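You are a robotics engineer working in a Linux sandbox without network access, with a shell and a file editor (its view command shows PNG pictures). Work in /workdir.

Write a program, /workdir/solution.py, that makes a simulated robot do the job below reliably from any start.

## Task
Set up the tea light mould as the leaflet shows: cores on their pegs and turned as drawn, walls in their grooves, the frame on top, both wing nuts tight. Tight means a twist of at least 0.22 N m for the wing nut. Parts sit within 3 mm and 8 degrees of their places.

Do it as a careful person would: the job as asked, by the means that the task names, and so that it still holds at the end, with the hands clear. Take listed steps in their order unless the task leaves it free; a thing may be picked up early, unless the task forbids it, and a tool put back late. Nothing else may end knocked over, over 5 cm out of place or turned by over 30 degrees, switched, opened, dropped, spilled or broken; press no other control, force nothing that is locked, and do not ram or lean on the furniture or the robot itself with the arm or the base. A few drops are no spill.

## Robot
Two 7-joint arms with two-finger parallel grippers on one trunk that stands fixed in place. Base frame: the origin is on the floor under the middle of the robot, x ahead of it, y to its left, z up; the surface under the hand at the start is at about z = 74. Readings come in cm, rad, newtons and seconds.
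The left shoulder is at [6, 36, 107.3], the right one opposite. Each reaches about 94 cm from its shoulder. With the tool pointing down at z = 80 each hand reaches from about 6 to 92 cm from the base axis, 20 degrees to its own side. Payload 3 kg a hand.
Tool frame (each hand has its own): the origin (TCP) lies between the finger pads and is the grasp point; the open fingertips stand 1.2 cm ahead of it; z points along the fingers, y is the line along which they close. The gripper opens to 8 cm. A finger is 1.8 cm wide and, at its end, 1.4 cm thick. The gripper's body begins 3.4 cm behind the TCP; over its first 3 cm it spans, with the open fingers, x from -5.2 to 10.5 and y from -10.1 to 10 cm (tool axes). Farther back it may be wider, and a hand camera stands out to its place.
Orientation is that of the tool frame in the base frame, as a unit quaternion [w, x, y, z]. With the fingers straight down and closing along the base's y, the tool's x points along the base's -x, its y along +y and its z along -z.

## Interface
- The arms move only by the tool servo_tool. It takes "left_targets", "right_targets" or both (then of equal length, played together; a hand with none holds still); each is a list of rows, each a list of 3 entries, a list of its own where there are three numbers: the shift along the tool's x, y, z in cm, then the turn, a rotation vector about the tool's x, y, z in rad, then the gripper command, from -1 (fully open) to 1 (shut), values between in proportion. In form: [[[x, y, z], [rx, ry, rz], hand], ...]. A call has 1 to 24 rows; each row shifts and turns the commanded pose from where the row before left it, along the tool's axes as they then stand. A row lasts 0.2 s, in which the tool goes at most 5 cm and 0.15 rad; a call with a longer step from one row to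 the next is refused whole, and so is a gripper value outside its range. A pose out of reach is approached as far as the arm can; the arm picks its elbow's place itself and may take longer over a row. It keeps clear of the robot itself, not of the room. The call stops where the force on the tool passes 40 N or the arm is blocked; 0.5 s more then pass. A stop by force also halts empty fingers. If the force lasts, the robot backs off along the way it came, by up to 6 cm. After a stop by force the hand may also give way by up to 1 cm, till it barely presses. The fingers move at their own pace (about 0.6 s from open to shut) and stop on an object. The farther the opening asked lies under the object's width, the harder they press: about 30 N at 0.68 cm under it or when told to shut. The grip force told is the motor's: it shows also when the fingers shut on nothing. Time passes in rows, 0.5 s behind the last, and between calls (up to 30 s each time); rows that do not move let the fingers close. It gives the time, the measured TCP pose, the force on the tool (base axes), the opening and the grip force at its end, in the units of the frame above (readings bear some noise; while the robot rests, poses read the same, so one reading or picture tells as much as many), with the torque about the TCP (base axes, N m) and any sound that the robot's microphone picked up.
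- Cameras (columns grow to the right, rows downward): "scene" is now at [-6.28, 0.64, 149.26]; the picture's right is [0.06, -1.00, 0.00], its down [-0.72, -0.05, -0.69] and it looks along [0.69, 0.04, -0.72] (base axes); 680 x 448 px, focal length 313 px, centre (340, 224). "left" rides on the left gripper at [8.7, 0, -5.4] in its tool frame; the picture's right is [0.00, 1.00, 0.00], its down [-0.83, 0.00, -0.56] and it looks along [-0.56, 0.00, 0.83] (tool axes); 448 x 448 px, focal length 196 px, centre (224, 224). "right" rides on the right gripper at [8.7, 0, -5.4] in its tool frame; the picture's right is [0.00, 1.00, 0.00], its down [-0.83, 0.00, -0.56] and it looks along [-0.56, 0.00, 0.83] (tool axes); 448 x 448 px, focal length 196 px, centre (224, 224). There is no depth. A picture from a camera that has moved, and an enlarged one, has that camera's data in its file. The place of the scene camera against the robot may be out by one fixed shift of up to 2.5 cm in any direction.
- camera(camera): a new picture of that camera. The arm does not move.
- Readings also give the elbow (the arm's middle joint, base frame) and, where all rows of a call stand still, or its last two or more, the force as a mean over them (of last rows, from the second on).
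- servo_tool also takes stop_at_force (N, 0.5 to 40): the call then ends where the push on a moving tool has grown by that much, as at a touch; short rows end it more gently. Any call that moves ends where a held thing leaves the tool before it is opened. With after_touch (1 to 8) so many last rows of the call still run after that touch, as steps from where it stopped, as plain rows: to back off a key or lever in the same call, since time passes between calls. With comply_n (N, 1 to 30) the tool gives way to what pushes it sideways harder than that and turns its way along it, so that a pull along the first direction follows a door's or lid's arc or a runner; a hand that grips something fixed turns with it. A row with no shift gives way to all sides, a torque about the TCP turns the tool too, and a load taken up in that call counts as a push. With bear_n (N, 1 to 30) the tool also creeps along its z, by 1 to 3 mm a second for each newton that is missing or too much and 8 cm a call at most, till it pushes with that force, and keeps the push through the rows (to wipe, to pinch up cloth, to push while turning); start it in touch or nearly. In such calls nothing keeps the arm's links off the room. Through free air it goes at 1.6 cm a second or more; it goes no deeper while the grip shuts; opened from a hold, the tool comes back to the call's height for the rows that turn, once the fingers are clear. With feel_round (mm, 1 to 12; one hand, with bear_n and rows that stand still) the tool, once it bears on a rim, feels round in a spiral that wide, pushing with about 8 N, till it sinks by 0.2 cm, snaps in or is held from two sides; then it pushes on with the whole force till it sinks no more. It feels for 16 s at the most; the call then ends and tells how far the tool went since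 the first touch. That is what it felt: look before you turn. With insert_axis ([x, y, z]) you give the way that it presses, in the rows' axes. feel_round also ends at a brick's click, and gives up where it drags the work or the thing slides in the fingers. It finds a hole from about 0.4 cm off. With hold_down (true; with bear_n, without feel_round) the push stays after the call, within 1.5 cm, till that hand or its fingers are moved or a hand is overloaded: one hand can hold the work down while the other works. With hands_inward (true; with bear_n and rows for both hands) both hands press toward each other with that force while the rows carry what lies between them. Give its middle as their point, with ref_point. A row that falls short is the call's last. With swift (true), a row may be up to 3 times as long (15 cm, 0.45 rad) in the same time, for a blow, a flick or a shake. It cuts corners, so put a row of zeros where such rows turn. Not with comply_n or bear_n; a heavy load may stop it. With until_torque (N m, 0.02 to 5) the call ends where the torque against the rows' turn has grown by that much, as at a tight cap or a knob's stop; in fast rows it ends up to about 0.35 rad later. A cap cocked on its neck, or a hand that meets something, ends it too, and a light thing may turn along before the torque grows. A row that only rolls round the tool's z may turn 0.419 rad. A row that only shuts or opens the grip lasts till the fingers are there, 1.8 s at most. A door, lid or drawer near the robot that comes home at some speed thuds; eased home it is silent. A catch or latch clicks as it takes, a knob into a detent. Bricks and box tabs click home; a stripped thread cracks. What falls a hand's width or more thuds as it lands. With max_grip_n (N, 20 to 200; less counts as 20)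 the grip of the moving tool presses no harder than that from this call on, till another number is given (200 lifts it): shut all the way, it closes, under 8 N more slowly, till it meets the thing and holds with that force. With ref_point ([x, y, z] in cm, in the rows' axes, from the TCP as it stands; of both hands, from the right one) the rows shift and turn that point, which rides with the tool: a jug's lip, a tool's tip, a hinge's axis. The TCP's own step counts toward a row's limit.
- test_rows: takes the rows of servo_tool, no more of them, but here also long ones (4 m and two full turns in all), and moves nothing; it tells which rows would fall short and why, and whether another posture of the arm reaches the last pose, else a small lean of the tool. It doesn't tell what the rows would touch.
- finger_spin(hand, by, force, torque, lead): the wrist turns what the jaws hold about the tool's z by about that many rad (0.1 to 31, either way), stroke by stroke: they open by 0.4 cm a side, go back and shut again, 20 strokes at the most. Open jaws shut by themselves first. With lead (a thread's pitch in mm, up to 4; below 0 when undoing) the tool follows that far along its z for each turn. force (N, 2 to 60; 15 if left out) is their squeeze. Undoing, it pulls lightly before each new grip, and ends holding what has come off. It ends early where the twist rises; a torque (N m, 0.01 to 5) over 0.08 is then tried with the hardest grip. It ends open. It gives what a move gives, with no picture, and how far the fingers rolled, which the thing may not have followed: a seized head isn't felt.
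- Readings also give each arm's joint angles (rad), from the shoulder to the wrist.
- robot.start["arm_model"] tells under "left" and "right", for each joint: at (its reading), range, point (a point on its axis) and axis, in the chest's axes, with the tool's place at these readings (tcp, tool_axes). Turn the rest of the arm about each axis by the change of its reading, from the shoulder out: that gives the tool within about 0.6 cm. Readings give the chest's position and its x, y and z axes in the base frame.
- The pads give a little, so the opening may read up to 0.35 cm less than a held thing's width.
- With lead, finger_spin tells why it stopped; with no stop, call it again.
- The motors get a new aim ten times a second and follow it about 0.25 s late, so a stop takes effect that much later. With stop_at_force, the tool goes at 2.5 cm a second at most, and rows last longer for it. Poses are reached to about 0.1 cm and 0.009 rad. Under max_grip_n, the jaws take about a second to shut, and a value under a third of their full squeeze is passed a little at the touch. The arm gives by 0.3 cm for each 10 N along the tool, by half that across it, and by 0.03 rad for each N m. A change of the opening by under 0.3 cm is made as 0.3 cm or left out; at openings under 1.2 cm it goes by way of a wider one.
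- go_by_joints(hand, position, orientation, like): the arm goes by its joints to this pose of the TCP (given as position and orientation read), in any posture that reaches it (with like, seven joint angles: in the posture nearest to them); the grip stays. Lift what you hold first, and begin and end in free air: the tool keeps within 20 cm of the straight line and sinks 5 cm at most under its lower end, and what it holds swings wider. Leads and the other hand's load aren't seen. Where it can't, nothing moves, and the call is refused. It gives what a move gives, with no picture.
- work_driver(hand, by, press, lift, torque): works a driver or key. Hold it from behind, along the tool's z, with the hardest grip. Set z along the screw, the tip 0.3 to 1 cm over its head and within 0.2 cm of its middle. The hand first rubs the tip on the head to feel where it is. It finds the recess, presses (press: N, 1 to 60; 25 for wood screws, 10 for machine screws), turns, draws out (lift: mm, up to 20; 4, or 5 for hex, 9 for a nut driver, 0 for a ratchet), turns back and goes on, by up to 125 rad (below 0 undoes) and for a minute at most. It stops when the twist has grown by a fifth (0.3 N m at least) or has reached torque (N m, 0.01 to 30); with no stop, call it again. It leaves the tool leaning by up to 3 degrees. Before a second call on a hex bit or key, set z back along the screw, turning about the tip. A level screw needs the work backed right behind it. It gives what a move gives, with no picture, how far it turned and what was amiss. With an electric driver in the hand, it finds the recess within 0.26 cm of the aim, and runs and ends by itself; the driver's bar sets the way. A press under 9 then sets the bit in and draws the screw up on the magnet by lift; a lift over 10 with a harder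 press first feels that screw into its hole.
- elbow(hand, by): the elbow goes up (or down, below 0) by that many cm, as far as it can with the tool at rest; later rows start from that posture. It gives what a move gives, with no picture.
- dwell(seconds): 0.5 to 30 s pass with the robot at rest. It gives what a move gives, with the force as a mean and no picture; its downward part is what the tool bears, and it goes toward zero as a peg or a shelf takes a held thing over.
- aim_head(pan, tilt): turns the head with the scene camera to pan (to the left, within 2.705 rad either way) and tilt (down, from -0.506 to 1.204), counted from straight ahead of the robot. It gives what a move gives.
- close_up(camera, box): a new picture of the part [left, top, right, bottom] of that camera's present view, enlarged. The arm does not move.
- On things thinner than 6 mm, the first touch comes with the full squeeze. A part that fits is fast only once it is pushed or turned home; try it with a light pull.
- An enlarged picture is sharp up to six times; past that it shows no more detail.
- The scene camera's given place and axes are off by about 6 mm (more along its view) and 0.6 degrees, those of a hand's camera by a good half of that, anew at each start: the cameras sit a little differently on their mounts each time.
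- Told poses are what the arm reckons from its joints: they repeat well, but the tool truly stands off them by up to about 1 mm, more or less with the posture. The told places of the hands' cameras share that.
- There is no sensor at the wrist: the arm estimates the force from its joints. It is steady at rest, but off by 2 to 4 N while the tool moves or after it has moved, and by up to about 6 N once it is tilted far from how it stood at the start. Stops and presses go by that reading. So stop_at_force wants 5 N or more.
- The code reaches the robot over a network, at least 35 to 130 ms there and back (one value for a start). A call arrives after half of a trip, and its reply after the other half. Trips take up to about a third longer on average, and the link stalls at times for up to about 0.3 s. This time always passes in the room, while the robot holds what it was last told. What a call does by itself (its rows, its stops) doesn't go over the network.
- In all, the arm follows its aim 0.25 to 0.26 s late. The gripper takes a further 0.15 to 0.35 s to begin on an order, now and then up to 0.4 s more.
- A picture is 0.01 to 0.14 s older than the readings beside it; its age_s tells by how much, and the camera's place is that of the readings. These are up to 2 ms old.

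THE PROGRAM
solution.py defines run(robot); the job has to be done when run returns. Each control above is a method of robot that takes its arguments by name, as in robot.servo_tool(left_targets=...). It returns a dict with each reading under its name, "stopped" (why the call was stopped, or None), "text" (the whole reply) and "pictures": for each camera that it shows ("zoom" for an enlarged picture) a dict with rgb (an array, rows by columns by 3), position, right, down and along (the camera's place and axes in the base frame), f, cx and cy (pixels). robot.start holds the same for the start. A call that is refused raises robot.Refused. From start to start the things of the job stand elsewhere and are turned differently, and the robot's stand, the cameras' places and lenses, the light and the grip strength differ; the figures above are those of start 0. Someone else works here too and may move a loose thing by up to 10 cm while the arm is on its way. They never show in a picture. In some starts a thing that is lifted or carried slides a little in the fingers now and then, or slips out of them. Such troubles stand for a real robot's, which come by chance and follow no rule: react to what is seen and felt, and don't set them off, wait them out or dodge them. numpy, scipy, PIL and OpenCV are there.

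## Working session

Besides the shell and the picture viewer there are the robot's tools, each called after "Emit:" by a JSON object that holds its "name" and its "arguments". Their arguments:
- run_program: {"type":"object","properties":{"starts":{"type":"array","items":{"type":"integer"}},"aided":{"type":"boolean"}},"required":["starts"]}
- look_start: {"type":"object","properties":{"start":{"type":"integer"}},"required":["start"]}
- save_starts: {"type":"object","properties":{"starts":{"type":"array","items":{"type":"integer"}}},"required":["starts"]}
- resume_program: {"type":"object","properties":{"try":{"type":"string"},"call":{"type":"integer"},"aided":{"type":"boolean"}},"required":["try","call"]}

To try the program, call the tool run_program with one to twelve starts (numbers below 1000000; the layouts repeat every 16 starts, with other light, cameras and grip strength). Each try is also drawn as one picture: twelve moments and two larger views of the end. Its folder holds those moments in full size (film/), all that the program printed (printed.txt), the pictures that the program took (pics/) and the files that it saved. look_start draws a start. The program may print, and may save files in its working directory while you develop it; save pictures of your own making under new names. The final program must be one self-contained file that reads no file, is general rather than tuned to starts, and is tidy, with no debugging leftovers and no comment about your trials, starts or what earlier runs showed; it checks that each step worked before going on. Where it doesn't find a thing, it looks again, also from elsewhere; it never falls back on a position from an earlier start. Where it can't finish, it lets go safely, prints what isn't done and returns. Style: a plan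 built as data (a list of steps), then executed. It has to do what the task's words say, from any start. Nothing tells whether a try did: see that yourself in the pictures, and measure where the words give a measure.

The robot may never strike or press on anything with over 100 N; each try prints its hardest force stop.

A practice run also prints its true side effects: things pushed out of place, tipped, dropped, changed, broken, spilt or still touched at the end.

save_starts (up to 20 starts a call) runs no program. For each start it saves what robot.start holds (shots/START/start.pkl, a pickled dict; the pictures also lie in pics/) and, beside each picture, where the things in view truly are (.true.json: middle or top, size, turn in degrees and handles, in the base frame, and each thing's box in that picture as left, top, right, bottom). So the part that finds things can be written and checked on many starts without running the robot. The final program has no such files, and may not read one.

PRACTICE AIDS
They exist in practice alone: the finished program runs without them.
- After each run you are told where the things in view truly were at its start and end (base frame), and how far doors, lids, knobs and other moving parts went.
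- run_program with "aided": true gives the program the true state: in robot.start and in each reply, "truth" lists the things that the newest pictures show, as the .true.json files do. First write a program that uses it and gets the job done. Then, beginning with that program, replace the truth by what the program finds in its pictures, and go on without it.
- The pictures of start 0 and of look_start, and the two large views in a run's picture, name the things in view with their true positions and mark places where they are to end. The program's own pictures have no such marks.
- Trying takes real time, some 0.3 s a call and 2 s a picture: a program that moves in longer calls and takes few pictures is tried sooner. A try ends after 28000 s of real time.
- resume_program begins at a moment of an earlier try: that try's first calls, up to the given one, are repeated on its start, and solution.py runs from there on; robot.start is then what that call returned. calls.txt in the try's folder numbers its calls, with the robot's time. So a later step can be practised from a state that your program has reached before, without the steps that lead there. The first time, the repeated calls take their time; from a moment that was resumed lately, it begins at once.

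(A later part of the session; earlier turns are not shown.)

```bash
cd /workdir && cat src/d_world.py src/e_arm.py
```

```text
# ---------------------------------------------------------------- what stands where

ON_BOARD = spread(1, 0.01, 0.002, 0.3)


class World:
    """The board, the leaflet, the side wall, the mould's base and the parts, as last seen."""

    def __init__(self):
        self.board = self.leaflet = self.base = None
        self.wall_y = -np.inf
        self.loose, self.placed, self.not_found = [], [], []

    def things(self, but=()):
        known = [self.leaflet, self.base] + self.placed + self.loose
        return [t for t in known if t is not None and t not in but]

    def bodies(self, but=()):
        return [t.body for t in self.things(but)]

    def placed_bodies(self):
        return [t.body for t in self.placed]

    def points(self, but=()):
        return np.vstack([t.skin for t in self.things(but)])

    def seat(self, step):
        """Where a step's part belongs; for a cross wall, as the grooved walls stand."""
        seat = self.base.pose @ step.place
        walls = [t.pose for t in self.placed if t.kind is WALL]
        if step.kind is CROSS and len(walls) == 2:
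            grooves = np.array([(x, 0.2, 4.5) for x in (-9, -3, 3, 9)])
            ends = [min(apply(at, grooves), key=lambda p: np.linalg.norm(p - seat[:3, 3])) for at in walls]
            ends = sorted(apply(inverse(seat), np.array(ends)) * (1, 1, 0), key=lambda p: p[1])
            seat = seat @ pose(np.mean(ends, axis=0), swing(Y, ends[1] - ends[0]))
        return seat

    def on_mould(self, thing):
        """How far a loose thing lies off the base, seen from above."""
        return BASE.plain.distance(apply(inverse(self.base.pose), thing.skin) * (1, 1, 0) + Z).min()

    def move_base(self, at):
        """Sets the base's pose, and takes along what is mounted on it."""
        for thing in self.placed:
            thing.pose = at @ inverse(self.base.pose) @ thing.pose
        self.base.pose = at

    def inset(self, points):
        """How far within the board's rim the points lie, seen from above."""
        local = apply(inverse(self.board.pose), points)
        return (BOARD.solid.high[:2] - np.abs(local[..., :2])).min(-1)

    def near_table_edge(self, point):
        return apply(inverse(self.board.pose), point)[1] < BOARD.solid.low[1] - 2

    def floor(self, points, grow=0.0):
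        return np.where(self.inset(points) > -grow, BOARD_TOP, TABLE_TOP)

    def headroom(self, points):
        """How far the points stay from the table, the board and the side wall."""
        board = np.maximum(points[..., 2] - BOARD_TOP, -self.inset(points))
        return np.minimum(np.minimum(board, points[..., 2] - TABLE_TOP), points[..., 1] - self.wall_y)

    def find_board(self, views):
        spots = lattice(45, 70, 0, step=1.0) + (60, 0, BOARD_TOP)
        purple = sum(v.sample(v.mask("purple"), spots).astype(int) for v in views)
        purple = (purple > 0.5 * sum(v.shows(spots).astype(int) for v in views)).reshape(91, 141)
        _, labels, sizes, _ = cv2.connectedComponentsWithStats(purple.astype(np.uint8))
        if len(sizes) < 2 or sizes[1:, 4].max() < 600:
            return False
        spots = spots[labels.ravel() == 1 + sizes[1:, 4].argmax(), :2]
        (x, y), (a, b), angle = cv2.minAreaRect(spots.astype(np.float32))
        heading = (np.radians(angle + 90 * (a < b)) % np.pi) - np.pi
        at = pose((x, y, TABLE_TOP), turn(heading * Z))
        self.board = Thing(BOARD, fit(BOARD.solid, at, views, spread(3, 0.01, 0.001, 0.1), (2, 1, 0.6)))
        self.leaflet = Thing(LEAFLET, self.board.pose @ pose(36 * Y))
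        return True

    def find_side_wall(self, views):
        """The table ends at a wall on the right, where its wood gives way to grey."""
        y = np.arange(self.board.middle[1] - 42, -100, -0.5)
        wood, seen = 0, 0
        for x in self.board.middle[0] + np.arange(-12, 13, 4):
            line = np.c_[np.full(len(y), x), y, np.full(len(y), TABLE_TOP)]
            for view in views:
                shown = view.shows(line) & view.clear(line)
                seen, wood = seen + shown, wood + (shown & view.sample(view.mask("wood"), line))
        self.wall_y = y[np.argmax(np.cumsum(wood - 0.5 * seen))] + 1.0

    def find_leaflet(self, views):
        turns = turn(np.outer(np.radians(np.arange(-40, 41, 4)), Z)) @ self.board.pose[:3, :3]
        behind = apply(self.board.pose, 36 * Y)
        slopes = [outline_slopes(v, "grey", self.things([self.leaflet]), behind, 1.2)[:1] for v in views]
        poses, offsets = LEAFLET.lying(turns, *behind[:2], TABLE_TOP), lattice(14, 30, 0, step=1.0)
        scores = sweep(LEAFLET.solid, poses, offsets, views, slopes, count=120)
        self.leaflet = Thing(LEAFLET, best_poses(LEAFLET, poses, offsets, scores, 1)[0][0])

    def floors(self, spot, size):
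        """The heights at which a thing of the size may lie about a spot: table, board or mould."""
        floors = {float(self.floor(spot, grow)) for grow in (-3, 3)}
        if self.base and BASE.plain.distance(apply(inverse(self.base.pose), spot) * (1, 1, 0)) < 2 + 0.4 * size:
            top = max([BOARD_TOP + 2.5] + [t.skin[:, 2].max() for t in self.placed if t.kind is not NUT])
            floors |= set(np.arange(BOARD_TOP + 0.75, top + 0.4, 0.75))
        return np.array(sorted(floors))

    def rest_search(self, kind, spot, half, step, views, slopes, count):
        """The best outlines of a thing that lies level about a spot, with their scores."""
        poses = kind.lying(resting_turns(kind, 1.5 * step), *spot[:2], 0)
        lifts = np.outer(self.floors(spot, kind.solid.radius), Z)
        offsets = (lattice(half, half, 0, step=step) + lifts[:, None]).reshape(-1, 3)
        return best_poses(kind, poses, offsets, sweep(kind.plain, poses, offsets, views, slopes, 32), count)

    def outlines(self, kind, views, slopes, margin):
        """Poses at which wide views show an outline like the kind's, the clearest first."""
        spots = apply(self.board.pose, lattice(41 + margin, 17 + margin, 0, step=0.7) + 1.5 * Z)
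        spots = spots[spots[:, 1] > self.wall_y + 2]
        if self.base:
            spots = np.vstack([spots, apply(self.base.pose, lattice(14, 6, 2.8, step=0.7) + 4.5 * Z)])
        rims = sum(v.sample(np.abs(sum(s)[1:-1, 1:-1]) > 0.4, spots).astype(int)
                   for v, s in zip(views, slopes))
        seen = sum(v.shows(spots).astype(int) for v in views)
        inward = circle(min(kind.solid.high[:2]), 8)[:, None]
        tiles = np.unique(np.round((spots[rims > 0.3 * seen, :2] + inward).reshape(-1, 2) / 6), axis=0)
        found = []
        for x, y in 6 * tiles:
            spot = np.array([x, y, BOARD_TOP])
            showing = [(v, s) for v, s in zip(views, slopes) if v.shows(spot, -30)]
            if showing:
                found += self.rest_search(kind, spot, 3, 0.4 if kind is NUT else 0.5, *zip(*showing), 1)
        return [at for at, score in sorted(found, key=lambda f: -f[1]) if score > 0.25]

    def merit(self, kind, at, views, slopes):
        """How well wide views bear out a thing at the pose; less on the mould or where none was found."""
        others, skin = self.bodies(), apply(at, kind.plain.skin)
        shown = sum(np.mean(v.shows(skin) & v.clear(skin, others)) for v in views)
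        rims = sweep(kind.plain, at[None], np.zeros((1, 3)), views, slopes)[0, 0]
        misses = sum(t.kind is kind and np.linalg.norm(t.middle - apply(at, kind.pivot)) < 2.5
                     for t in self.not_found)
        misses += self.base is not None and self.on_mould(Thing(kind, at)) < 0
        return Match(kind, at, views, others).edges * rims / (shown + 0.8) * 0.6 ** misses

    def scan(self, kind, count, views, margin, before=()):
        """Up to so many things of the kind that wide views show and the known ones leave unexplained.

        One of those that were there before is kept if it is found where it was.
        """
        slopes = [outline_slopes(v, kind.colour, self.things(), self.board.middle, 0.45) for v in views]
        found = [(1.5 * self.merit(kind, t.pose, views, slopes), t) for t in before]
        for at in self.outlines(kind, views, slopes, margin):
            new = all(mismatch(kind, at, t.pose) > 1.2 for _, t in found)
            if len(found) < 2 * count + 10 and new and self.vacant(kind, at, []):
                at = fit(kind.plain, at, views, spread(1, 0.1, 0.01, 1), (0.6, 0.45, 0.3), self.bodies())
                found.append((self.merit(kind, at, views, slopes), Thing(kind, at)))
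        things = []
        for merit, thing in sorted(found, key=lambda f: -f[0]):
            if merit > 0.03 and len(things) < count and self.vacant(kind, thing.pose, things):
                things.append(thing)
        return things

    def locate(self, thing, views):
        """The best match for a thing about where it was: as it was, lying level, or lying anyhow."""
        kind, known, near = thing.kind, self.things([thing]), thing.middle
        others, long = self.bodies([thing]), kind.solid.radius > 5
        step, free = 0.4 if long else 0.25, spread(2, 1, 0.5, 1)

        def best(poses):
            matches = [refined(kind, at, views, others, free) for at in poses]
            return max(matches, key=lambda m: m.score - max(0, self.sunk(thing, m.pose) - 0.25))

        def slopes(cell):
            return [outline_slopes(v, kind.colour, known, near, cell) for v in views]

        starts = [at for at, _ in self.rest_search(kind, near, 3, step, views, slopes(step), 4)]
        match = best([thing.pose] + starts)
        if match.score < 0.62 or self.sunk(thing, match.pose) > 0.25:
            starts.append(match.pose)
            for width, count, cell in ((3.0, 1500, 0.7), (1.2, 800, 0.4), (0.4, 400, 0.25)):
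                cell *= 1.4 if long else 1
                poses = np.vstack([starts] + [jostled(kind, at, width, count // len(starts)) for at in starts])
                offsets = lattice(*[(1 + (width > 2)) * cell] * 3, step=cell)
                scores = sweep(kind.plain, poses, offsets, views, slopes(cell))
                starts = [at for at, _ in best_poses(kind, poses, offsets, scores, 10)]
            match = best([match.pose] + starts)
        match = best_variant(kind, match.pose, views, others, thing.pose)
        match = refined(kind, match.pose, views, others, free, 0.17)
        hover = self.headroom(apply(match.pose, kind.solid.corners)).min()
        for at, weights in ((self.laid(kind, match.pose), ON_BOARD),
                            (shifted(match.pose, -hover * Z), spread(1, 0.01, 0.1, 0.1))):
            if mismatch(kind, at, match.pose) < 0.45:
                resting = refined(kind, at, views, others, weights, 0.17)
                if resting.edges > match.edges - 0.06:
                    return resting
        return match

    def locate_fitted(self, step, thing, views):
        """The best match for a part in its place; for a nut, at any heading and height on its stud."""
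        stud, others = self.seat(step)[:2, 3], self.bodies([thing])
        if step.kind is not NUT:
            return refined(step.kind, thing.pose, views, others, spread(0.1, 0.1, 0.02, 0.02), 0.25)
        starts = [pose(np.r_[stud, BOARD_TOP + FRAME_TOP + height], turn(k * np.pi / 6 * Z))
                  for height in (0.1, 0.6) for k in range(6)]
        matches = [refined(NUT, at, views, others, spread(0.04, 0.3, 0.02, 0.5)) for at in starts]
        return max(matches, key=lambda m: m.edges)

    def sunk(self, thing, at):
        """How deep a thing at the pose would stand in the table, the board or the mould."""
        skin = apply(at, thing.kind.solid.skin)
        solids = [t.body for t in [self.base] + self.placed if t is not thing]
        return -min([self.headroom(skin).min()] + [s.distance(apply(inverse(T), skin)).min() for s, T in solids])

    def laid(self, kind, at):
        """The nearest pose in which the kind lies level on the board or the table."""
        ups = np.array([v[:3, :3] @ R[2] for R in kind.rests for v in kind.alike]) @ at[:3, :3].T
        up, pivot = ups[ups[:, 2].argmax()], apply(at, kind.pivot)
        return kind.lying(swing(up, Z) @ at[:3, :3], *pivot[:2], self.floor(pivot))

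    def vacant(self, kind, at, more):
        """Whether a thing of the kind could lie there beside those known."""
        pivot = apply(at, kind.pivot)
        points = np.vstack([t.skin for t in self.things() + more])
        at = shifted(at, np.outer((0, 0.8), Z))
        twins = [t for t in self.things() + more if t.kind is kind and np.linalg.norm(t.middle - pivot) < 1.8]
        return not twins and kind.solid.room(at, points).max() > -0.4
# ---------------------------------------------------------------- the arms

PALM_FRONT = Solid(PALM.pieces[:1], step=3)
# Balls that hold an arm: share of the way from elbow to wrist, offset towards the trunk, radius.
LINKS = np.array([(0, -5.5, 6), (0, 5.5, 6), (0.2, 0, 6), (0.4, 0, 6), (0.6, 2, 6), (0.8, 7, 5), (1, 7, 5.5),
                  (1, 0, 7.5)])
GRIP_FORCE = 35


class Trouble(Exception):
    """A step did not go as meant."""


class Lost(Trouble):
    """A thing is not where it was thought to be."""

    def __init__(self, thing, how="is not where it was"):
        super().__init__(f"the {thing.kind.name} {how}")
        self.thing = thing


class Load:
    """A thing in a hand: grasp is the tool's pose in the thing's own axes."""

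    def __init__(self, thing, grasp, width):
        self.thing, self.grasp, self.width = thing, grasp, width


class Arm:
    """One arm with its gripper and camera, and a model of its joints."""

    def __init__(self, robot, side, readings):
        self.robot, self.side, self.readings = robot, side, readings
        self.sign = 1 if side == "left" else -1
        model = robot.start["arm_model"][side]
        chest = pose(robot.start["chest position"], np.transpose(robot.start["chest axes"]))
        self.points, self.axes = apply(chest, model["point"]), unit(model["axis"]) @ chest[:3, :3].T
        self.zero_tool = chest @ pose(model["tcp"], np.transpose(model["tool_axes"]))
        self.zero, self.limits = np.array(model["at"]), np.array(model["range"])
        self.aim, self.opening, self.load = self.tool, FULL_GAP, None
        self.mount, self.cast = np.eye(4), colour_cast(robot.start["pictures"][side])

    # ------------------------------------------------------------ readings

    @property
    def tool(self):
        w, x, y, z = self.readings[self.side + "_orientation"]
        return pose(self.readings[self.side + "_position"], Rotation.from_quat([x, y, z, w]).as_matrix())

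    @property
    def gap(self):
        return self.readings[self.side + "_finger_gap"]

    @property
    def order(self):
        return float(1 - self.opening / 4)

    @property
    def joints(self):
        return np.array(self.readings[self.side + "_joint angles"])

    @property
    def bodies(self):
        return [(PALM_FRONT, self.tool)] + [(FINGER, T) for T in finger_poses(self.tool, self.gap)]

    def holding(self):
        """The present grasp, as the one offer to move the load."""
        return {self: (self.load.grasp[None], np.array([self.load.width]), np.zeros(1))}

    # ------------------------------------------------------------ the model

    def forward(self, q):
        """Tool poses, and each joint's point and axis, for rows of joint angles."""
        T, points, axes = np.eye(4), [], []
        for k in range(7):
            R = turn(np.outer(q[:, k] - self.zero[k], self.axes[k]))
            T = T @ pose(self.points[k] - R @ self.points[k], R)
            points.append(apply(T, self.points[k]))
            axes.append(T[:, :3, :3] @ self.axes[k])
        return T @ self.zero_tool, np.stack(points, 1), np.stack(axes, 1)

    def solve(self, tools, margin=0.2):
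        """Joint angles for tool poses, with the elbow up, and which of the poses they reach."""
        home = np.array([0, 0.3, 0, 2.0, 0, 0.7, 0])
        q = np.tile(home, (len(tools), 1))
        for turn_number in range(30):
            T, points, axes = self.forward(q)
            z = T[:, :3, 2]
            miss = np.c_[(tools - T)[:, :3, 3] / 30, np.cross(z, tools[:, :3, 2])]
            turning = axes - z[:, None] * np.sum(axes * z[:, None], -1, keepdims=True)
            J = np.concatenate([np.cross(axes, T[:, None, :3, 3] - points) / 30, turning], -1)[:, :6]
            pull = (home - q)[:, :6] * (0.3 if turn_number < 22 else 0)
            want = miss - np.einsum("njk,nj->nk", J, pull)
            normal = np.swapaxes(J, 1, 2) @ J + 0.003 * np.eye(6)
            step = pull + (J @ np.linalg.solve(normal, want[..., None]))[..., 0]
            q[:, :6] += step / np.maximum(1, np.abs(step).max(1, keepdims=True) / 0.4)
            q = q.clip(self.limits[:, 0] + 0.06, self.limits[:, 1] - 0.06)
            q[:, 3] = q[:, 3].clip(0.6, None)
        roll = np.arctan2(np.sum(np.cross(T[:, :3, 0], tools[:, :3, 0]) * axes[:, 6], -1),
                          np.sum(T[:, :3, 0] * tools[:, :3, 0], -1))
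        middle, half = self.limits[6].mean(), np.ptp(self.limits[6]) / 2
        q[:, 6] = middle + (roll - middle + np.pi) % (2 * np.pi) - np.pi
        return q, (np.linalg.norm(miss, axis=1) < 0.006) & (np.abs(q[:, 6] - middle) < half - margin)

    def track(self, tools):
        """The joint angles with which the arm will follow the poses: it moves its joints least."""
        rows = [self.joints]
        for tool in np.repeat(tools, 2, axis=0):
            T, points, axes = (v[0] for v in self.forward(rows[-1][None]))
            J = np.c_[np.cross(axes, T[:3, 3] - points), 30 * axes].T
            rows.append(rows[-1] + np.linalg.pinv(J) @ (difference(tool, T) * np.repeat((1, 30), 3)))
        return np.array(rows[2::2])

    def roll_room(self):
        """How far the tool can still roll backwards and forwards about its z."""
        room = np.abs(self.limits[6] - self.joints[6]) - 0.2
        return room if self.axes[6] @ self.zero_tool[:3, 2] > 0 else room[::-1]

    def slack(self, q):
        return np.minimum(q - self.limits[:, 0], self.limits[:, 1] - q)

    def strain(self, q):
        """A cost for postures near the stretched arm or a joint's limit."""
        return 6 * np.maximum(0, 1.1 - q[:, 3]) + 4 * np.maximum(0, 0.5 - self.slack(q)).sum(1)

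    def links(self, q):
        """The middles of the balls of LINKS."""
        _, points, axes = self.forward(q)
        return np.stack([(1 - s) * points[:, 3] + s * points[:, 5] - self.sign * aside * axes[:, 5 if s else 3]
                         for s, aside, _ in LINKS], 1)

    def skin(self, tool=None, q=None):
        """Points on the hand and the arm, as they stand or at a pose."""
        tool, q = (self.tool, self.joints) if tool is None else (tool, q)
        ball = unit(lattice(1, 1, 1, step=0.5))
        arm = self.links(q[None])[0][:, None] + LINKS[:, 2, None, None] * ball
        hand = [apply(tool, PALM.skin)] + [apply(T, FINGER.skin) for T in finger_poses(tool, self.gap)]
        return np.vstack(hand + list(arm))

    # ------------------------------------------------------------ moving

    def call(self, name, **arguments):
        reply = getattr(self.robot, name)(**arguments)
        self.readings.update(reply)
        if self.load is not None:
            self.load.thing.pose = self.tool @ inverse(self.load.grasp)
        return reply

    def rows(self, poses):
        steps = [inverse(A) @ B for A, B in zip(poses, poses[1:])]
        return {self.side + "_targets": [[T[:3, 3].tolist(), turn_vector(T[:3, :3]).tolist(), self.order]
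                                         for T in steps]}

    def can_follow(self, path):
        some = np.unique(np.linspace(0, len(path) - 1, 25).round().astype(int))
        reply = self.robot.test_rows(**self.rows([path[k] for k in some]))
        return "row" not in str(reply.get(self.side + " hand would fall short"))

    def follow(self, path, step=4.5, **options):
        """Moves through the poses; tells why it stopped early, if it did."""
        poses = [self.aim]
        for goal in path:
            poses += between(poses[-1], goal, step, 0.135 if self.load is None else 0.1)
        for first in range(0, len(poses) - 1, 24):
            stopped = self.stretch(poses[first:first + 25], **options)
            if stopped:
                return stopped
        return None

    def stretch(self, poses, **options):
        """One call's worth of poses; a small miss at their end is made up for once."""
        goal = poses[-1]
        for _ in range(2):
            stopped = self.call("servo_tool", **self.rows([self.aim, *poses[1:]]), **options)["stopped"]
            distance, angle = apart(self.tool, goal)
            there = not stopped and distance < 0.3 and angle < 0.03
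            self.aim = nudged(goal, 0.3 * difference(self.tool, goal)) if there else self.tool
            self.check_load()
            if there or stopped or distance > 2 or angle > 0.2:
                break
            poses = [self.aim, *between(self.aim, goal, 1.0, 0.1)]
        return stopped or (None if distance < 0.5 and angle < 0.05 else "the arm fell short")

    def check_load(self):
        if self.load is not None and self.gap < self.load.width - 0.7:
            thing, self.load = self.load.thing, None
            raise Lost(thing, "slipped out of the fingers")

    def go(self, *path, step=4.5, **options):
        stopped = self.follow(path, step, **options)
        if stopped:
            raise Trouble(f"a move of the {self.side} arm ended early: {stopped}")

    def straighten(self):
        """Brings the elbow back on top, from where it has wandered, with the tool where it is."""
        q, reached = self.solve(self.aim[None], margin=0)
        count = int(np.abs(q[0] - self.joints).max() / 0.25 + 0.2) * reached[0]
        x, y, z, w = Rotation.from_matrix(self.aim[:3, :3]).as_quat().tolist()
        for like in np.linspace(self.joints, q[0], count + 1)[1:]:
            with contextlib.suppress(self.robot.Refused):
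                self.call("go_by_joints", hand=self.side, position=self.aim[:3, 3].tolist(),
                          orientation=[w, x, y, z], like=like.tolist())
            self.check_load()

    def press(self, force, **options):
        """Creeps straight down till the tool bears with the force."""
        still = [[[0, 0, 0], [0, 0, 0], self.order]] * 5
        reply = self.call("servo_tool", **{self.side + "_targets": still}, bear_n=force,
                          insert_axis=(-self.tool[2, :3]).tolist(), **options)
        self.aim = self.tool
        self.check_load()
        return reply

    def roll(self, angle, step=0.4, **options):
        """Rolls the tool about its z; tells how far it came, and why it stopped early, if it did."""
        count, goal = int(np.clip(np.ceil(abs(angle) / step), 1, 24)), self.aim @ pose(R=turn(angle * Z))
        rows = [[[0, 0, 0], [0, 0, angle / count], self.order]] * count
        halfway = self.tool @ pose(R=turn(angle / 2 * Z))
        stopped = self.call("servo_tool", **{self.side + "_targets": rows}, **options)["stopped"]
        self.aim = self.tool if stopped or apart(self.tool, goal)[1] > 0.05 else goal
        return angle / 2 + turn_vector((inverse(halfway) @ self.tool)[:3, :3])[2], stopped

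    def set_gap(self, gap, **options):
        self.opening = min(gap, FULL_GAP)
        still = [[[0, 0, 0], [0, 0, 0], self.order]] * 3
        self.call("servo_tool", **{self.side + "_targets": still}, **options)

    def shut(self):
        self.set_gap(0, max_grip_n=GRIP_FORCE)

    # ------------------------------------------------------------ looking

    def view(self, about=None, radius=0.0):
        """The hand camera's picture, or its enlarged part that shows a ball."""
        if about is None:
            picture = self.call("camera", camera=self.side)["pictures"][self.side]
        else:
            local = apply(inverse(self.tool @ CAMERA @ self.mount), about)
            scale = CAMERA_FOCUS / max(local[2], 1.0)
            half = np.clip(radius * scale * np.linalg.norm(local) / max(local[2], 1.0), 38, CAMERA_SIZE / 2)
            u, v = np.clip(CAMERA_SIZE / 2 + scale * local[:2], half, CAMERA_SIZE - half)
            frame = [int(u - half), int(v - half), int(u + half), int(v + half)]
            picture = self.call("close_up", camera=self.side, box=frame)["pictures"]["zoom"]
        return View(picture, self.cast, self.mount, self.bodies)
```

```bash
cd /workdir && cat src/f_planner.py
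```

```text
# ---------------------------------------------------------------- planning

SAFE_HEIGHT = BOARD_TOP + 5.4
PICK_SLACK, RELEASE_SLACK = 1.0, 0.6
REGRASP_COST = 5.0
PUSH, PUSH_LEAD = 3.5, 0.8


def tilt(tools):
    return np.arccos(np.clip(-tools[..., 2, 2], -1, 1))


def way_out(tool):
    """The direction nearest to up in which open jaws slide off what lies between them."""
    return unit(Z - tool[:3, 1] * tool[2, 1])


def headed(heading, pitch=0.0):
    """The tool pointing down, turned about the vertical, and pitched so that its camera rises."""
    return turn(np.multiply.outer(heading, Z)) @ turn(np.multiply.outer(pitch, Y)) @ DOWN


def crossing(arm, A, B, back):
    """Poses from A to B that bow back towards the robot, turning as an even move of the joints would."""
    a, b = arm.track(between(arm.aim, A, 6, 1))[-1], arm.solve(B[None], margin=0)[0][0]

    def turns(count):
        return arm.forward(np.linspace(a, b, count))[0][:, :3, :3]

    angle = np.linalg.norm(turn_vector(turns(9)[1:] @ np.swapaxes(turns(9)[:-1], 1, 2)), axis=1).sum()
    count = int(2 + max((np.linalg.norm((B - A)[:3, 3]) + 2 * abs(back)) / 4.2, angle / 0.09))
    s = np.linspace(0, 1, count)[:, None]
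    way = pose(A[:3, 3] + s * (B - A)[:3, 3] - back * np.sin(np.pi * s) ** 0.5 * X, turns(count))
    return [*way[1:-1], B]


def least_cost(offers):
    return min(costs.min() for _, _, costs in offers.values())


class Move:
    """An arm takes a thing by a grasp and puts it at a pose, which may be its seat."""

    def __init__(self, cost=np.inf, arm=None, grasp=None, width=None, to=None, home=False):
        self.cost, self.arm, self.grasp, self.width, self.to, self.home = cost, arm, grasp, width, to, home

    def __lt__(self, other):
        return self.cost < other.cost

    def __bool__(self):
        return self.arm is not None


class Planner:
    """Chooses grasps, places, viewpoints and ways that keep the arms clear of what is known."""

    def __init__(self, world, arms):
        self.world, self.arms = world, arms

    def other(self, arm):
        return self.arms[arm is self.arms[0]]

    def parking(self, arm):
        return pose((46, max(40 * arm.sign, self.world.wall_y + 17), 112), DOWN)

    def obstacles(self, arm, but=(), parked=True):
        """Points on the known things and on the other arm, parked or as it stands."""
        other = self.other(arm)
        rest = self.parking(other)
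        skin = other.skin(rest, other.solve(rest[None])[0][0]) if parked else other.skin()
        held = [arm.load.thing] if arm.load else []
        return np.vstack([self.world.points(held + list(but)), skin])

    def room(self, solid, poses, points, most):
        hull = solid.skin if solid is FINGER else solid.corners
        room = np.minimum(self.world.headroom(apply(poses, hull)).min(-1), most)
        room[room > 0] = np.minimum(room[room > 0], solid.room(poses[room > 0], points, most))
        return room

    def link_room(self, arm, q, points):
        balls = arm.links(q)
        gaps = np.minimum(cKDTree(points).query(balls, distance_upper_bound=15)[0], self.world.headroom(balls))
        return (gaps - LINKS[:, 2]).min(-1)

    def ease(self, arm, tools, gaps, points, most_tilt=1.0):
        """A cost for the hand at each pose, infinite where it cannot stand."""
        cost = 2.5 * tilt(tools) + 4 * np.abs(tools[:, 2, 1])
        cost += 0.08 * np.maximum(0, -arm.sign * tools[:, 1, 3])
        gaps = np.minimum(np.broadcast_to(gaps, len(tools)), FULL_GAP)
        k = np.flatnonzero((tilt(tools) < most_tilt) & (np.abs(tools[:, 2, 1]) < 0.72))
        for solid, poses, least, ample in [(FINGER, T, 0.08, 0.5) for T in finger_poses(tools, gaps)] + [
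                (PALM, tools, 0.25, 1.5)]:
            room = self.room(solid, poses[k], points, ample)
            cost[k] += 2.5 * ((ample - room) / (ample - least)) ** 2
            k = k[room > least]
        result = np.full(len(tools), np.inf)
        if len(k):
            q, reached = arm.solve(tools[k])
            room = self.link_room(arm, q, points)
            reached &= arm.solve(shifted(tools[k], 5 * Z))[1]
            cost[k] += arm.strain(q) + 0.5 * np.maximum(0, 4 - room)
            result[k] = np.where(reached & (room > 0.5), cost[k], np.inf)
        return result

    # ------------------------------------------------------------ ways

    def clearance(self, arm, tools, points):
        """How far the hand and its load stay from the points, and how low they reach."""
        gaps = [arm.gap] if arm.load else [arm.gap, arm.opening]
        bodies = [(PALM, tools)] + [(FINGER, T) for gap in gaps for T in finger_poses(tools, gap)]
        if arm.load:
            bodies.append((arm.load.thing.kind.solid, tools @ inverse(arm.load.grasp)))
        room = np.min([self.room(solid, poses, points, 2.0) for solid, poses in bodies], axis=0)
        return room, np.min([apply(poses, solid.corners)[..., 2].min(-1) for solid, poses in bodies], axis=0)

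    def raised(self, arm, tool):
        """The pose straight above at which the hand and its load may travel."""
        tools = shifted(tool, np.outer(np.arange(0, 18, 0.5), Z))
        room, lowest = self.clearance(arm, tools, self.obstacles(arm, parked=False))
        return tools[np.argmax(np.minimum(room, 1.2) - 10 * (lowest < SAFE_HEIGHT))]

    def route(self, arm, goal):
        """Poses that lead clear of everything to the goal or, if that is too low, to above it; or None."""
        points = self.obstacles(arm, parked=False)
        ends = np.array([arm.aim, self.raised(arm, goal)])
        need = min(1.0, self.clearance(arm, ends, points)[0].min() - 0.1)
        link_need = min(0.0, self.link_room(arm, arm.joints[None], points)[0] - 0.3)
        heights = ends[:, 2, 3]
        tops = [0] + [heights.max() + rise for rise in (0, 2, 4.5, 8, 14, 22)]
        for top, back in sorted(itertools.product(tops, (0, 7, -7, 15, -15)),
                                key=lambda c: max(c[0], tops[1]) + 0.5 * abs(c[1])):
            A, B = shifted(ends, np.outer(np.maximum(top - heights, 0), Z))
            path = [ends[0], *between(ends[0], A, 4, 1), *crossing(arm, A, B, back), *between(B, ends[1], 4, 1)]
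            halves = [nudged(P, difference(Q, P) / 2) for P, Q in zip(path, path[1:])]
            room, lowest = self.clearance(arm, np.array(path + halves), points)
            if room.min() > need and lowest.min() > min(SAFE_HEIGHT, lowest[0]) - 0.5:
                q = arm.track(path)
                free = arm.slack(q).min() > min(0.03, arm.slack(q[0]).min() - 0.01)
                free &= np.abs(np.diff(q, axis=0)).max() < 0.6
                if free and self.link_room(arm, q, points).min() > link_need and arm.can_follow(path):
                    return [T for T, before in zip(path[1:], path) if not np.allclose(T, before)]
        return None

    def viewpoints(self, arm, thing, count, least=15.0):
        """The cost of, and the tool poses for, views of a thing from directions well apart."""
        near = max(least, 1.45 * thing.kind.solid.radius)
        heading, pitch, distance = np.array(list(itertools.product(
            np.arange(16) * np.pi / 8, (0.35, 0, -0.3), (near, 1.25 * near, 1.7 * near)))).T
        R = headed(heading, pitch)
        eyes = thing.middle - distance[:, None] * (R @ CAMERA[:3, 2])
        tools = pose(eyes - R @ CAMERA[:3, 3], R)
        points = self.obstacles(arm)
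        cost = self.ease(arm, tools, FULL_GAP, points) - 2 * tilt(tools) + 4 * (distance / near - 1)
        room, lowest = self.clearance(arm, tools, points)
        cost[(room < 1.5) | (lowest < SAFE_HEIGHT)] = np.inf
        skin = thing.skin[::9]
        for k in np.flatnonzero(np.isfinite(cost)):
            cost[k] += 10 * np.mean(~in_sight(eyes[k], skin, self.world.bodies([thing] + self.world.placed)))
        sights, roll = unit(eyes - thing.middle), arm.solve(tools)[0][:, 6]
        cost += CHANCE.uniform(0, 0.5, len(cost))
        total, chosen, last = 0, [], arm.joints[6]
        for _ in range(count):
            price = cost + 0.5 * np.abs(roll - last)
            k = price.argmin()
            if np.isfinite(price[k]):
                chosen.append(tools[k])
            total, last = total + price[k], roll[k]
            cost = cost + 25 * np.maximum(0, 0.8 - np.arccos(np.clip(sights @ sights[k], -1, 1))) ** 2 / 0.8
        return total, chosen

    def showings(self, arm):
        """Pairs of tool poses in which the other hand's camera sees the underside of the load."""
        viewer, pairs = self.other(arm), []
        lean = turn(-arm.sign * 1.0 * X) @ turn(np.outer(np.arange(12) * np.pi / 6, Z))
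        R = turn(arm.sign * np.outer((0.6, 0.75, 0.9), X)) @ headed(arm.sign * np.pi / 2)
        for x, y, z in itertools.product((44, 51, 58), (0, 10), (87, 90, 94, 100)):
            spot = np.array([x, arm.sign * y, z])
            shows = pose(spot, lean) @ arm.load.grasp
            points = self.obstacles(arm)
            cost = self.ease(arm, shows, arm.gap, points, 1.6) - 3 * shows[:, 2, 0]
            room, lowest = self.clearance(arm, shows, points)
            cost[(room < 1.9) | (lowest < SAFE_HEIGHT)] = np.inf
            show = shows[cost.argmin()]
            looks = pose(spot - R @ (20 * CAMERA[:3, 2] + CAMERA[:3, 3]), R)
            points = np.vstack([self.world.points(), arm.skin(show, arm.solve(show[None])[0][0])])
            price = self.ease(viewer, looks, FULL_GAP, points, 1.6) - 4 * tilt(looks)
            room, lowest = self.clearance(viewer, looks, points)
            price[(room < 1.9) | (lowest < SAFE_HEIGHT)] = np.inf
            pairs.append((cost.min() + price.min() + 0.3 * z, show, looks[price.argmin()]))
        return [pair[1:] for pair in sorted(pairs, key=lambda p: p[0])[:3] if np.isfinite(pair[0])]

    # ------------------------------------------------------------ grasps and places

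    def offers(self, thing, doubt=0.0, gone=(), come=()):
        """For each arm (grasps, widths, costs) to take the thing, with some others gone or come."""
        kind, offers = thing.kind, {}
        holds = list(zip(kind.grasps, kind.widths, kind.costs))
        if kind is NUT and thing.pose[2, 2] < 0.7:
            holds += tip_pinches(thing.pose)
        grasps, widths, costs = (np.array(v) for v in zip(*holds))
        for arm in self.arms:
            points = np.vstack([self.obstacles(arm, [thing, *gone])] + [t.skin for t in come])
            cost = costs + self.ease(arm, thing.pose @ grasps, widths + PICK_SLACK, points)
            offers[arm] = grasps, widths, cost + doubt * CHANCE.random(len(cost))
        return offers

    def releases(self, arm, thing, poses, grasps, gaps, most_tilt=1.0):
        """The ease of each grasp (columns) at each pose of the thing (rows)."""
        tools = (poses[:, None] @ grasps).reshape(-1, 4, 4)
        cost = self.ease(arm, tools, np.tile(gaps, len(poses)), self.obstacles(arm, [thing]), most_tilt)
        return cost.reshape(len(poses), len(grasps))

    def seatings(self, arm, thing, step, grasps, widths):
        """For each grasp the least cost of letting the thing go in its seat, and its pose then."""
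        seat = self.world.seat(step)
        poses = np.array([shifted(seat @ T, short * Z) for T in step.turns for short in step.shortfalls])
        cost = self.releases(arm, thing, poses, grasps, widths + RELEASE_SLACK, step.most_tilt)
        tools = poses[:, None] @ grasps
        cost += 3 * tilt(tools) + 3 * np.tile(step.shortfalls, len(step.turns))[:, None]
        cost += 12 * (widths > step.best_width)
        cost[np.linalg.norm((tools - seat)[..., :2, 3], axis=-1) > step.most_offset] = np.inf
        return cost.min(0), poses[cost.argmin(0)]

    def free_spots(self, thing, count):
        """Places on the board with room about them, not far out of the thing's way."""
        world, size = self.world, thing.kind.solid.radius
        spots = apply(world.board.pose, lattice(39, 15, 0, step=3))
        room = cKDTree(world.points([thing])[:, :2]).query(spots[:, :2])[0]
        detour = sum(np.linalg.norm(spots - t.middle, axis=1) for t in (thing, world.base))
        score = np.minimum(room, size + 9) + 3 * np.minimum(world.inset(spots), 6) - 0.08 * detour
        chosen = []
        for _ in range(count):
            chosen.append(spots[score.argmax()])
            score[np.linalg.norm(spots - chosen[-1], axis=1) < 10] = -np.inf
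        return chosen

    def above_floor(self, at, grasps, gaps):
        """How freely each grasp stays off the board with the thing at the pose: 0 to 1, or less."""
        tools = at @ grasps
        fingers = [apply(T, FINGER.corners)[..., 2].min(-1) for T in finger_poses(tools, gaps)]
        palm = apply(tools, PALM.corners)[..., 2].min(-1)
        room = np.minimum((np.min(fingers, axis=0) - BOARD_TOP - 0.08) / 0.4, (palm - BOARD_TOP - 0.25) / 1.2)
        return np.where(tilt(tools) < 1, np.minimum(room, 1), -1)

    def cheapest(self, thing, poses, offers, slack):
        """For each pose of the thing, all with the same side up, the cheapest offer that suits it."""
        moves = [Move() for _ in poses]
        for arm, (grasps, widths, costs) in offers.items():
            tools, room = poses[0] @ grasps, self.above_floor(poses[0], grasps, widths + slack)
            order = np.argsort(costs + 2.5 * tilt(tools) + 2.5 * (1 - room) ** 2)
            order = order[(room[order] > 0) & np.isfinite(costs[order])]
            k = order[np.unique(tools[order, :3, 0].round(1), axis=0, return_index=True)[1]]
            k = order[np.isin(order, k)][:14]
            if len(k):
                cost = self.releases(arm, thing, poses, grasps[k], widths[k] + slack) + costs[k]
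                moves = [min(move, Move(row[j], arm, grasps[k[j]], widths[k[j]], at))
                         for move, row, j, at in zip(moves, cost, cost.argmin(1), poses)]
        return moves

    def rightings(self, thing, poses, offers, slack):
        """Like cheapest, for a nut: let go near upright it drops onto its foot, else it comes nearer."""
        moves = [Move() for _ in poses]
        pitches = headed(0.0, np.arange(-0.7, 1.12, 0.05))
        for arm, (grasps, widths, costs) in offers.items():
            ways = []
            for k in np.argsort(costs)[:min(80, np.isfinite(costs).sum())]:
                leaning = NUT.lying(pitches @ grasps[k, :3, :3].T, 0, 0, 0)
                tools = leaning @ grasps[k]
                fingers = apply(finger_poses(tools, widths[k] + slack)[0], FINGER.corners)[..., 2].min(-1)
                drop = np.maximum(0, 0.4 - np.minimum(apply(tools, PALM.corners)[..., 2].min(-1), fingers + 0.25))
                lean = np.arccos(np.clip(leaning[:, 2, 2], -1, 1))
                price = np.where((lean < 0.6) & (drop < 0.15), 10 * lean ** 2, 10 + 6 * lean) + 8 * drop
                for j in np.argsort(price + 2 * tilt(tools))[:3:2]:
                    ways.append((price[j] + costs[k], k, shifted(leaning[j], drop[j] * Z)))
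            for price, k, leaning in sorted(ways, key=lambda way: way[0])[:12]:
                cost = price + self.releases(arm, thing, poses @ leaning, grasps[[k]], widths[[k]] + slack, 1.15)
                moves = [min(move, Move(c, arm, grasps[k], widths[k], at @ leaning))
                         for move, c, at in zip(moves, cost[:, 0], poses)]
        return moves

    def stops(self, thing, spots, finishes):
        """For each side that may be up: poses on the spots, and what it costs to go on from there."""
        kind, world, stops = thing.kind, self.world, []
        for rest in kind.set_downs:
            turns = turn(np.outer(np.arange(12) * np.pi / 6, Z)) @ rest
            poses = np.vstack([kind.lying(turns, *spot[:2], BOARD_TOP) for spot in spots])
            inside = world.inset(apply(poses, kind.solid.corners)).min(-1) > 0.5
            poses = poses[inside & (kind.solid.room(poses, world.points([thing])) > 1.5)]
            if len(poses):
                cost = np.array([move.cost for move in self.cheapest(thing, poses, finishes, PICK_SLACK)])
                if np.isfinite(cost).any():
                    k = np.isfinite(cost)
                    stops.append((poses[k], cost[k] + REGRASP_COST + 2 * kind.upset(rest)))
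        return stops

    def leading_to(self, thing, stops):
        """For each arm and grasp, the cost of finishing by way of one of the stops."""
        kind, finishes = thing.kind, {}
        for arm in self.arms:
            total = np.full(len(kind.grasps), np.inf)
            for poses, onward in stops:
                k = np.flatnonzero(self.above_floor(poses[0], kind.grasps, kind.widths + RELEASE_SLACK) > 0)
                some = CHANCE.permutation(len(poses))[:16]
                cost = self.releases(arm, thing, poses[some], kind.grasps[k], kind.widths[k] + RELEASE_SLACK)
                total[k] = np.minimum(total[k], (cost + onward[some, None]).min(0))
            finishes[arm] = kind.grasps, kind.widths, total + kind.costs
        return finishes

    def put_away(self, thing, offers):
        """The cheapest move that lowers the thing on a free spot with the tool upright, however it then lies."""
        kind, best = thing.kind, Move()
        for arm, (grasps, widths, costs) in offers.items():
            k = costs.argmin()
            turns = headed(np.arange(12) * np.pi / 6) @ grasps[k, :3, :3].T
            poses = np.vstack([kind.lying(turns, *spot[:2], BOARD_TOP) for spot in self.free_spots(thing, 8)])
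            poses = shifted(poses, max(0, BOARD_TOP + 1.4 - (poses[0] @ grasps[k])[2, 3]) * Z)
            cost = costs[k] + self.releases(arm, thing, poses, grasps[[k]], widths[[k]] + RELEASE_SLACK)[:, 0]
            cost += 5 * (3 - kind.solid.room(poses, self.world.points([thing])))
            best = min(best, Move(cost.min(), arm, grasps[k], widths[k], poses[cost.argmin()]))
        return best

    def takeover(self, arm, thing, grasp, width):
        """The best grasp by which the other hand can take a wall from this one and stand it up.

        The move's pose is where the two hands meet, each leaning away from the other.
        """
        taker, kind, best = self.other(arm), thing.kind, Move()
        turns = np.vstack([turn(np.outer(np.arange(8) * np.pi / 4, Z)) @ turn(roll * X)
                           for roll in np.radians((45, 135, 225, 315))])
        poses = np.vstack([pose((x, 0, 93), turns) @ pose(-kind.pivot) for x in (46, 54)])
        cost = self.releases(arm, thing, poses, grasp[None], [width + PICK_SLACK])[:, 0]
        upright = np.abs(kind.grasps[:, 2, 2]) > 0.99
        grasps, widths, costs = kind.grasps[upright], kind.widths[upright], kind.costs[upright]
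        for k in np.argsort(cost)[:min(8, np.isfinite(cost).sum())]:
            tool = poses[k] @ grasp
            points = np.vstack([self.world.points([thing]), arm.skin(tool, arm.solve(tool[None])[0][0])])
            price = cost[k] + costs + self.ease(taker, poses[k] @ grasps, widths + 2 * PICK_SLACK, points)
            j = price.argmin()
            best = min(best, Move(price[j], taker, grasps[j], widths[j], poses[k]))
        return best

    def for_takeover(self, thing, offers):
        """The offer that suits best for passing a wall on to the other hand."""
        best = Move()
        for arm, (grasps, widths, costs) in offers.items() if thing.kind is WALL else ():
            for k in np.argsort(costs)[:min(16, np.isfinite(costs).sum())]:
                cost = costs[k] + self.takeover(arm, thing, grasps[k], widths[k]).cost
                best = min(best, Move(cost, arm, grasps[k], widths[k]))
        return best

    def push(self, thing, doubt):
        """The push with shut fingers that best frees a thing which no grasp can take.

        The move's grasp is the tool's pose on the thing before, and its pose is the thing's after.
        """
        world, kind, best = self.world, thing.kind, Move()
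        skin, others = thing.skin, world.points([thing])
        tips = np.arange(skin[:, 2].min() + 0.15, skin[:, 2].max() - 0.25, 0.1)[:20]
        for heading in np.arange(12) * np.pi / 6:
            way = turn(heading * Z) @ X
            after = Thing(kind, shifted(thing.pose, PUSH * way))
            room = kind.solid.room(np.array([thing.pose, after.pose]), others, 0.5)
            if (room[1] < room[0] - 0.1 or world.sunk(thing, after.pose) > world.sunk(thing, thing.pose) + 0.1
                    or world.near_table_edge(after.middle)):
                continue
            gain = min(least_cost(self.offers(after, gone=[thing])), 40) + doubt * CHANCE.random()
            ahead = skin[np.abs((skin - thing.middle) @ np.cross(Z, way)) < 1.6]
            behind = thing.middle + way * (((ahead - thing.middle) @ way).min() - PAD_SIDE)
            for arm, flip, pitch in itertools.product(self.arms, (0, np.pi), (0, 0.45, -0.45)):
                R = headed(heading + flip, pitch)
                tools = pose(np.c_[np.tile(behind[:2], (len(tips), 1)), tips - (FINGER.pieces[0] @ R[2]).min()], R)
                cost = gain + 3 * (tips - tips[0]) + np.max([
                    self.ease(arm, shifted(tools, far * way), 0, self.obstacles(arm, [thing]))
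                    for far in (-PUSH_LEAD, PUSH / 2, PUSH)], axis=0)
                best = min(best, Move(cost.min(), arm, inverse(thing.pose) @ tools[cost.argmin()], 0, after.pose))
        return best

    def next_move(self, thing, step, offers, aside=False):
        """The move into the seat or else to a place from which the seat is best reached."""
        kind, best = thing.kind, Move()
        for arm, (grasps, widths, costs) in offers.items():
            k = np.flatnonzero(np.isfinite(costs))
            if len(k) and not aside:
                cost, poses = self.seatings(arm, thing, step, grasps[k], widths[k])
                j = np.argmin(cost + costs[k])
                best = min(best, Move(cost[j] + costs[k[j]], arm, grasps[k[j]], widths[k[j]], poses[j], True))
        if best.cost < REGRASP_COST + 4 or least_cost(offers) == np.inf:
            return best
        finishes = {arm: (kind.grasps, kind.widths,
                          kind.costs + self.seatings(arm, thing, step, kind.grasps, kind.widths)[0])
                    for arm in self.arms}
        reaching = self.rightings if kind is NUT else self.cheapest
        for spot_count in (5, 8, 8):
            stops = self.stops(thing, self.free_spots(thing, spot_count), finishes)
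            for poses, onward in stops:
                for move, cost in zip(reaching(thing, poses, offers, RELEASE_SLACK), onward):
                    move.cost += cost
                    best = min(best, move)
            if np.isfinite(best.cost):
                break
            finishes = self.leading_to(thing, stops)
        return best
```

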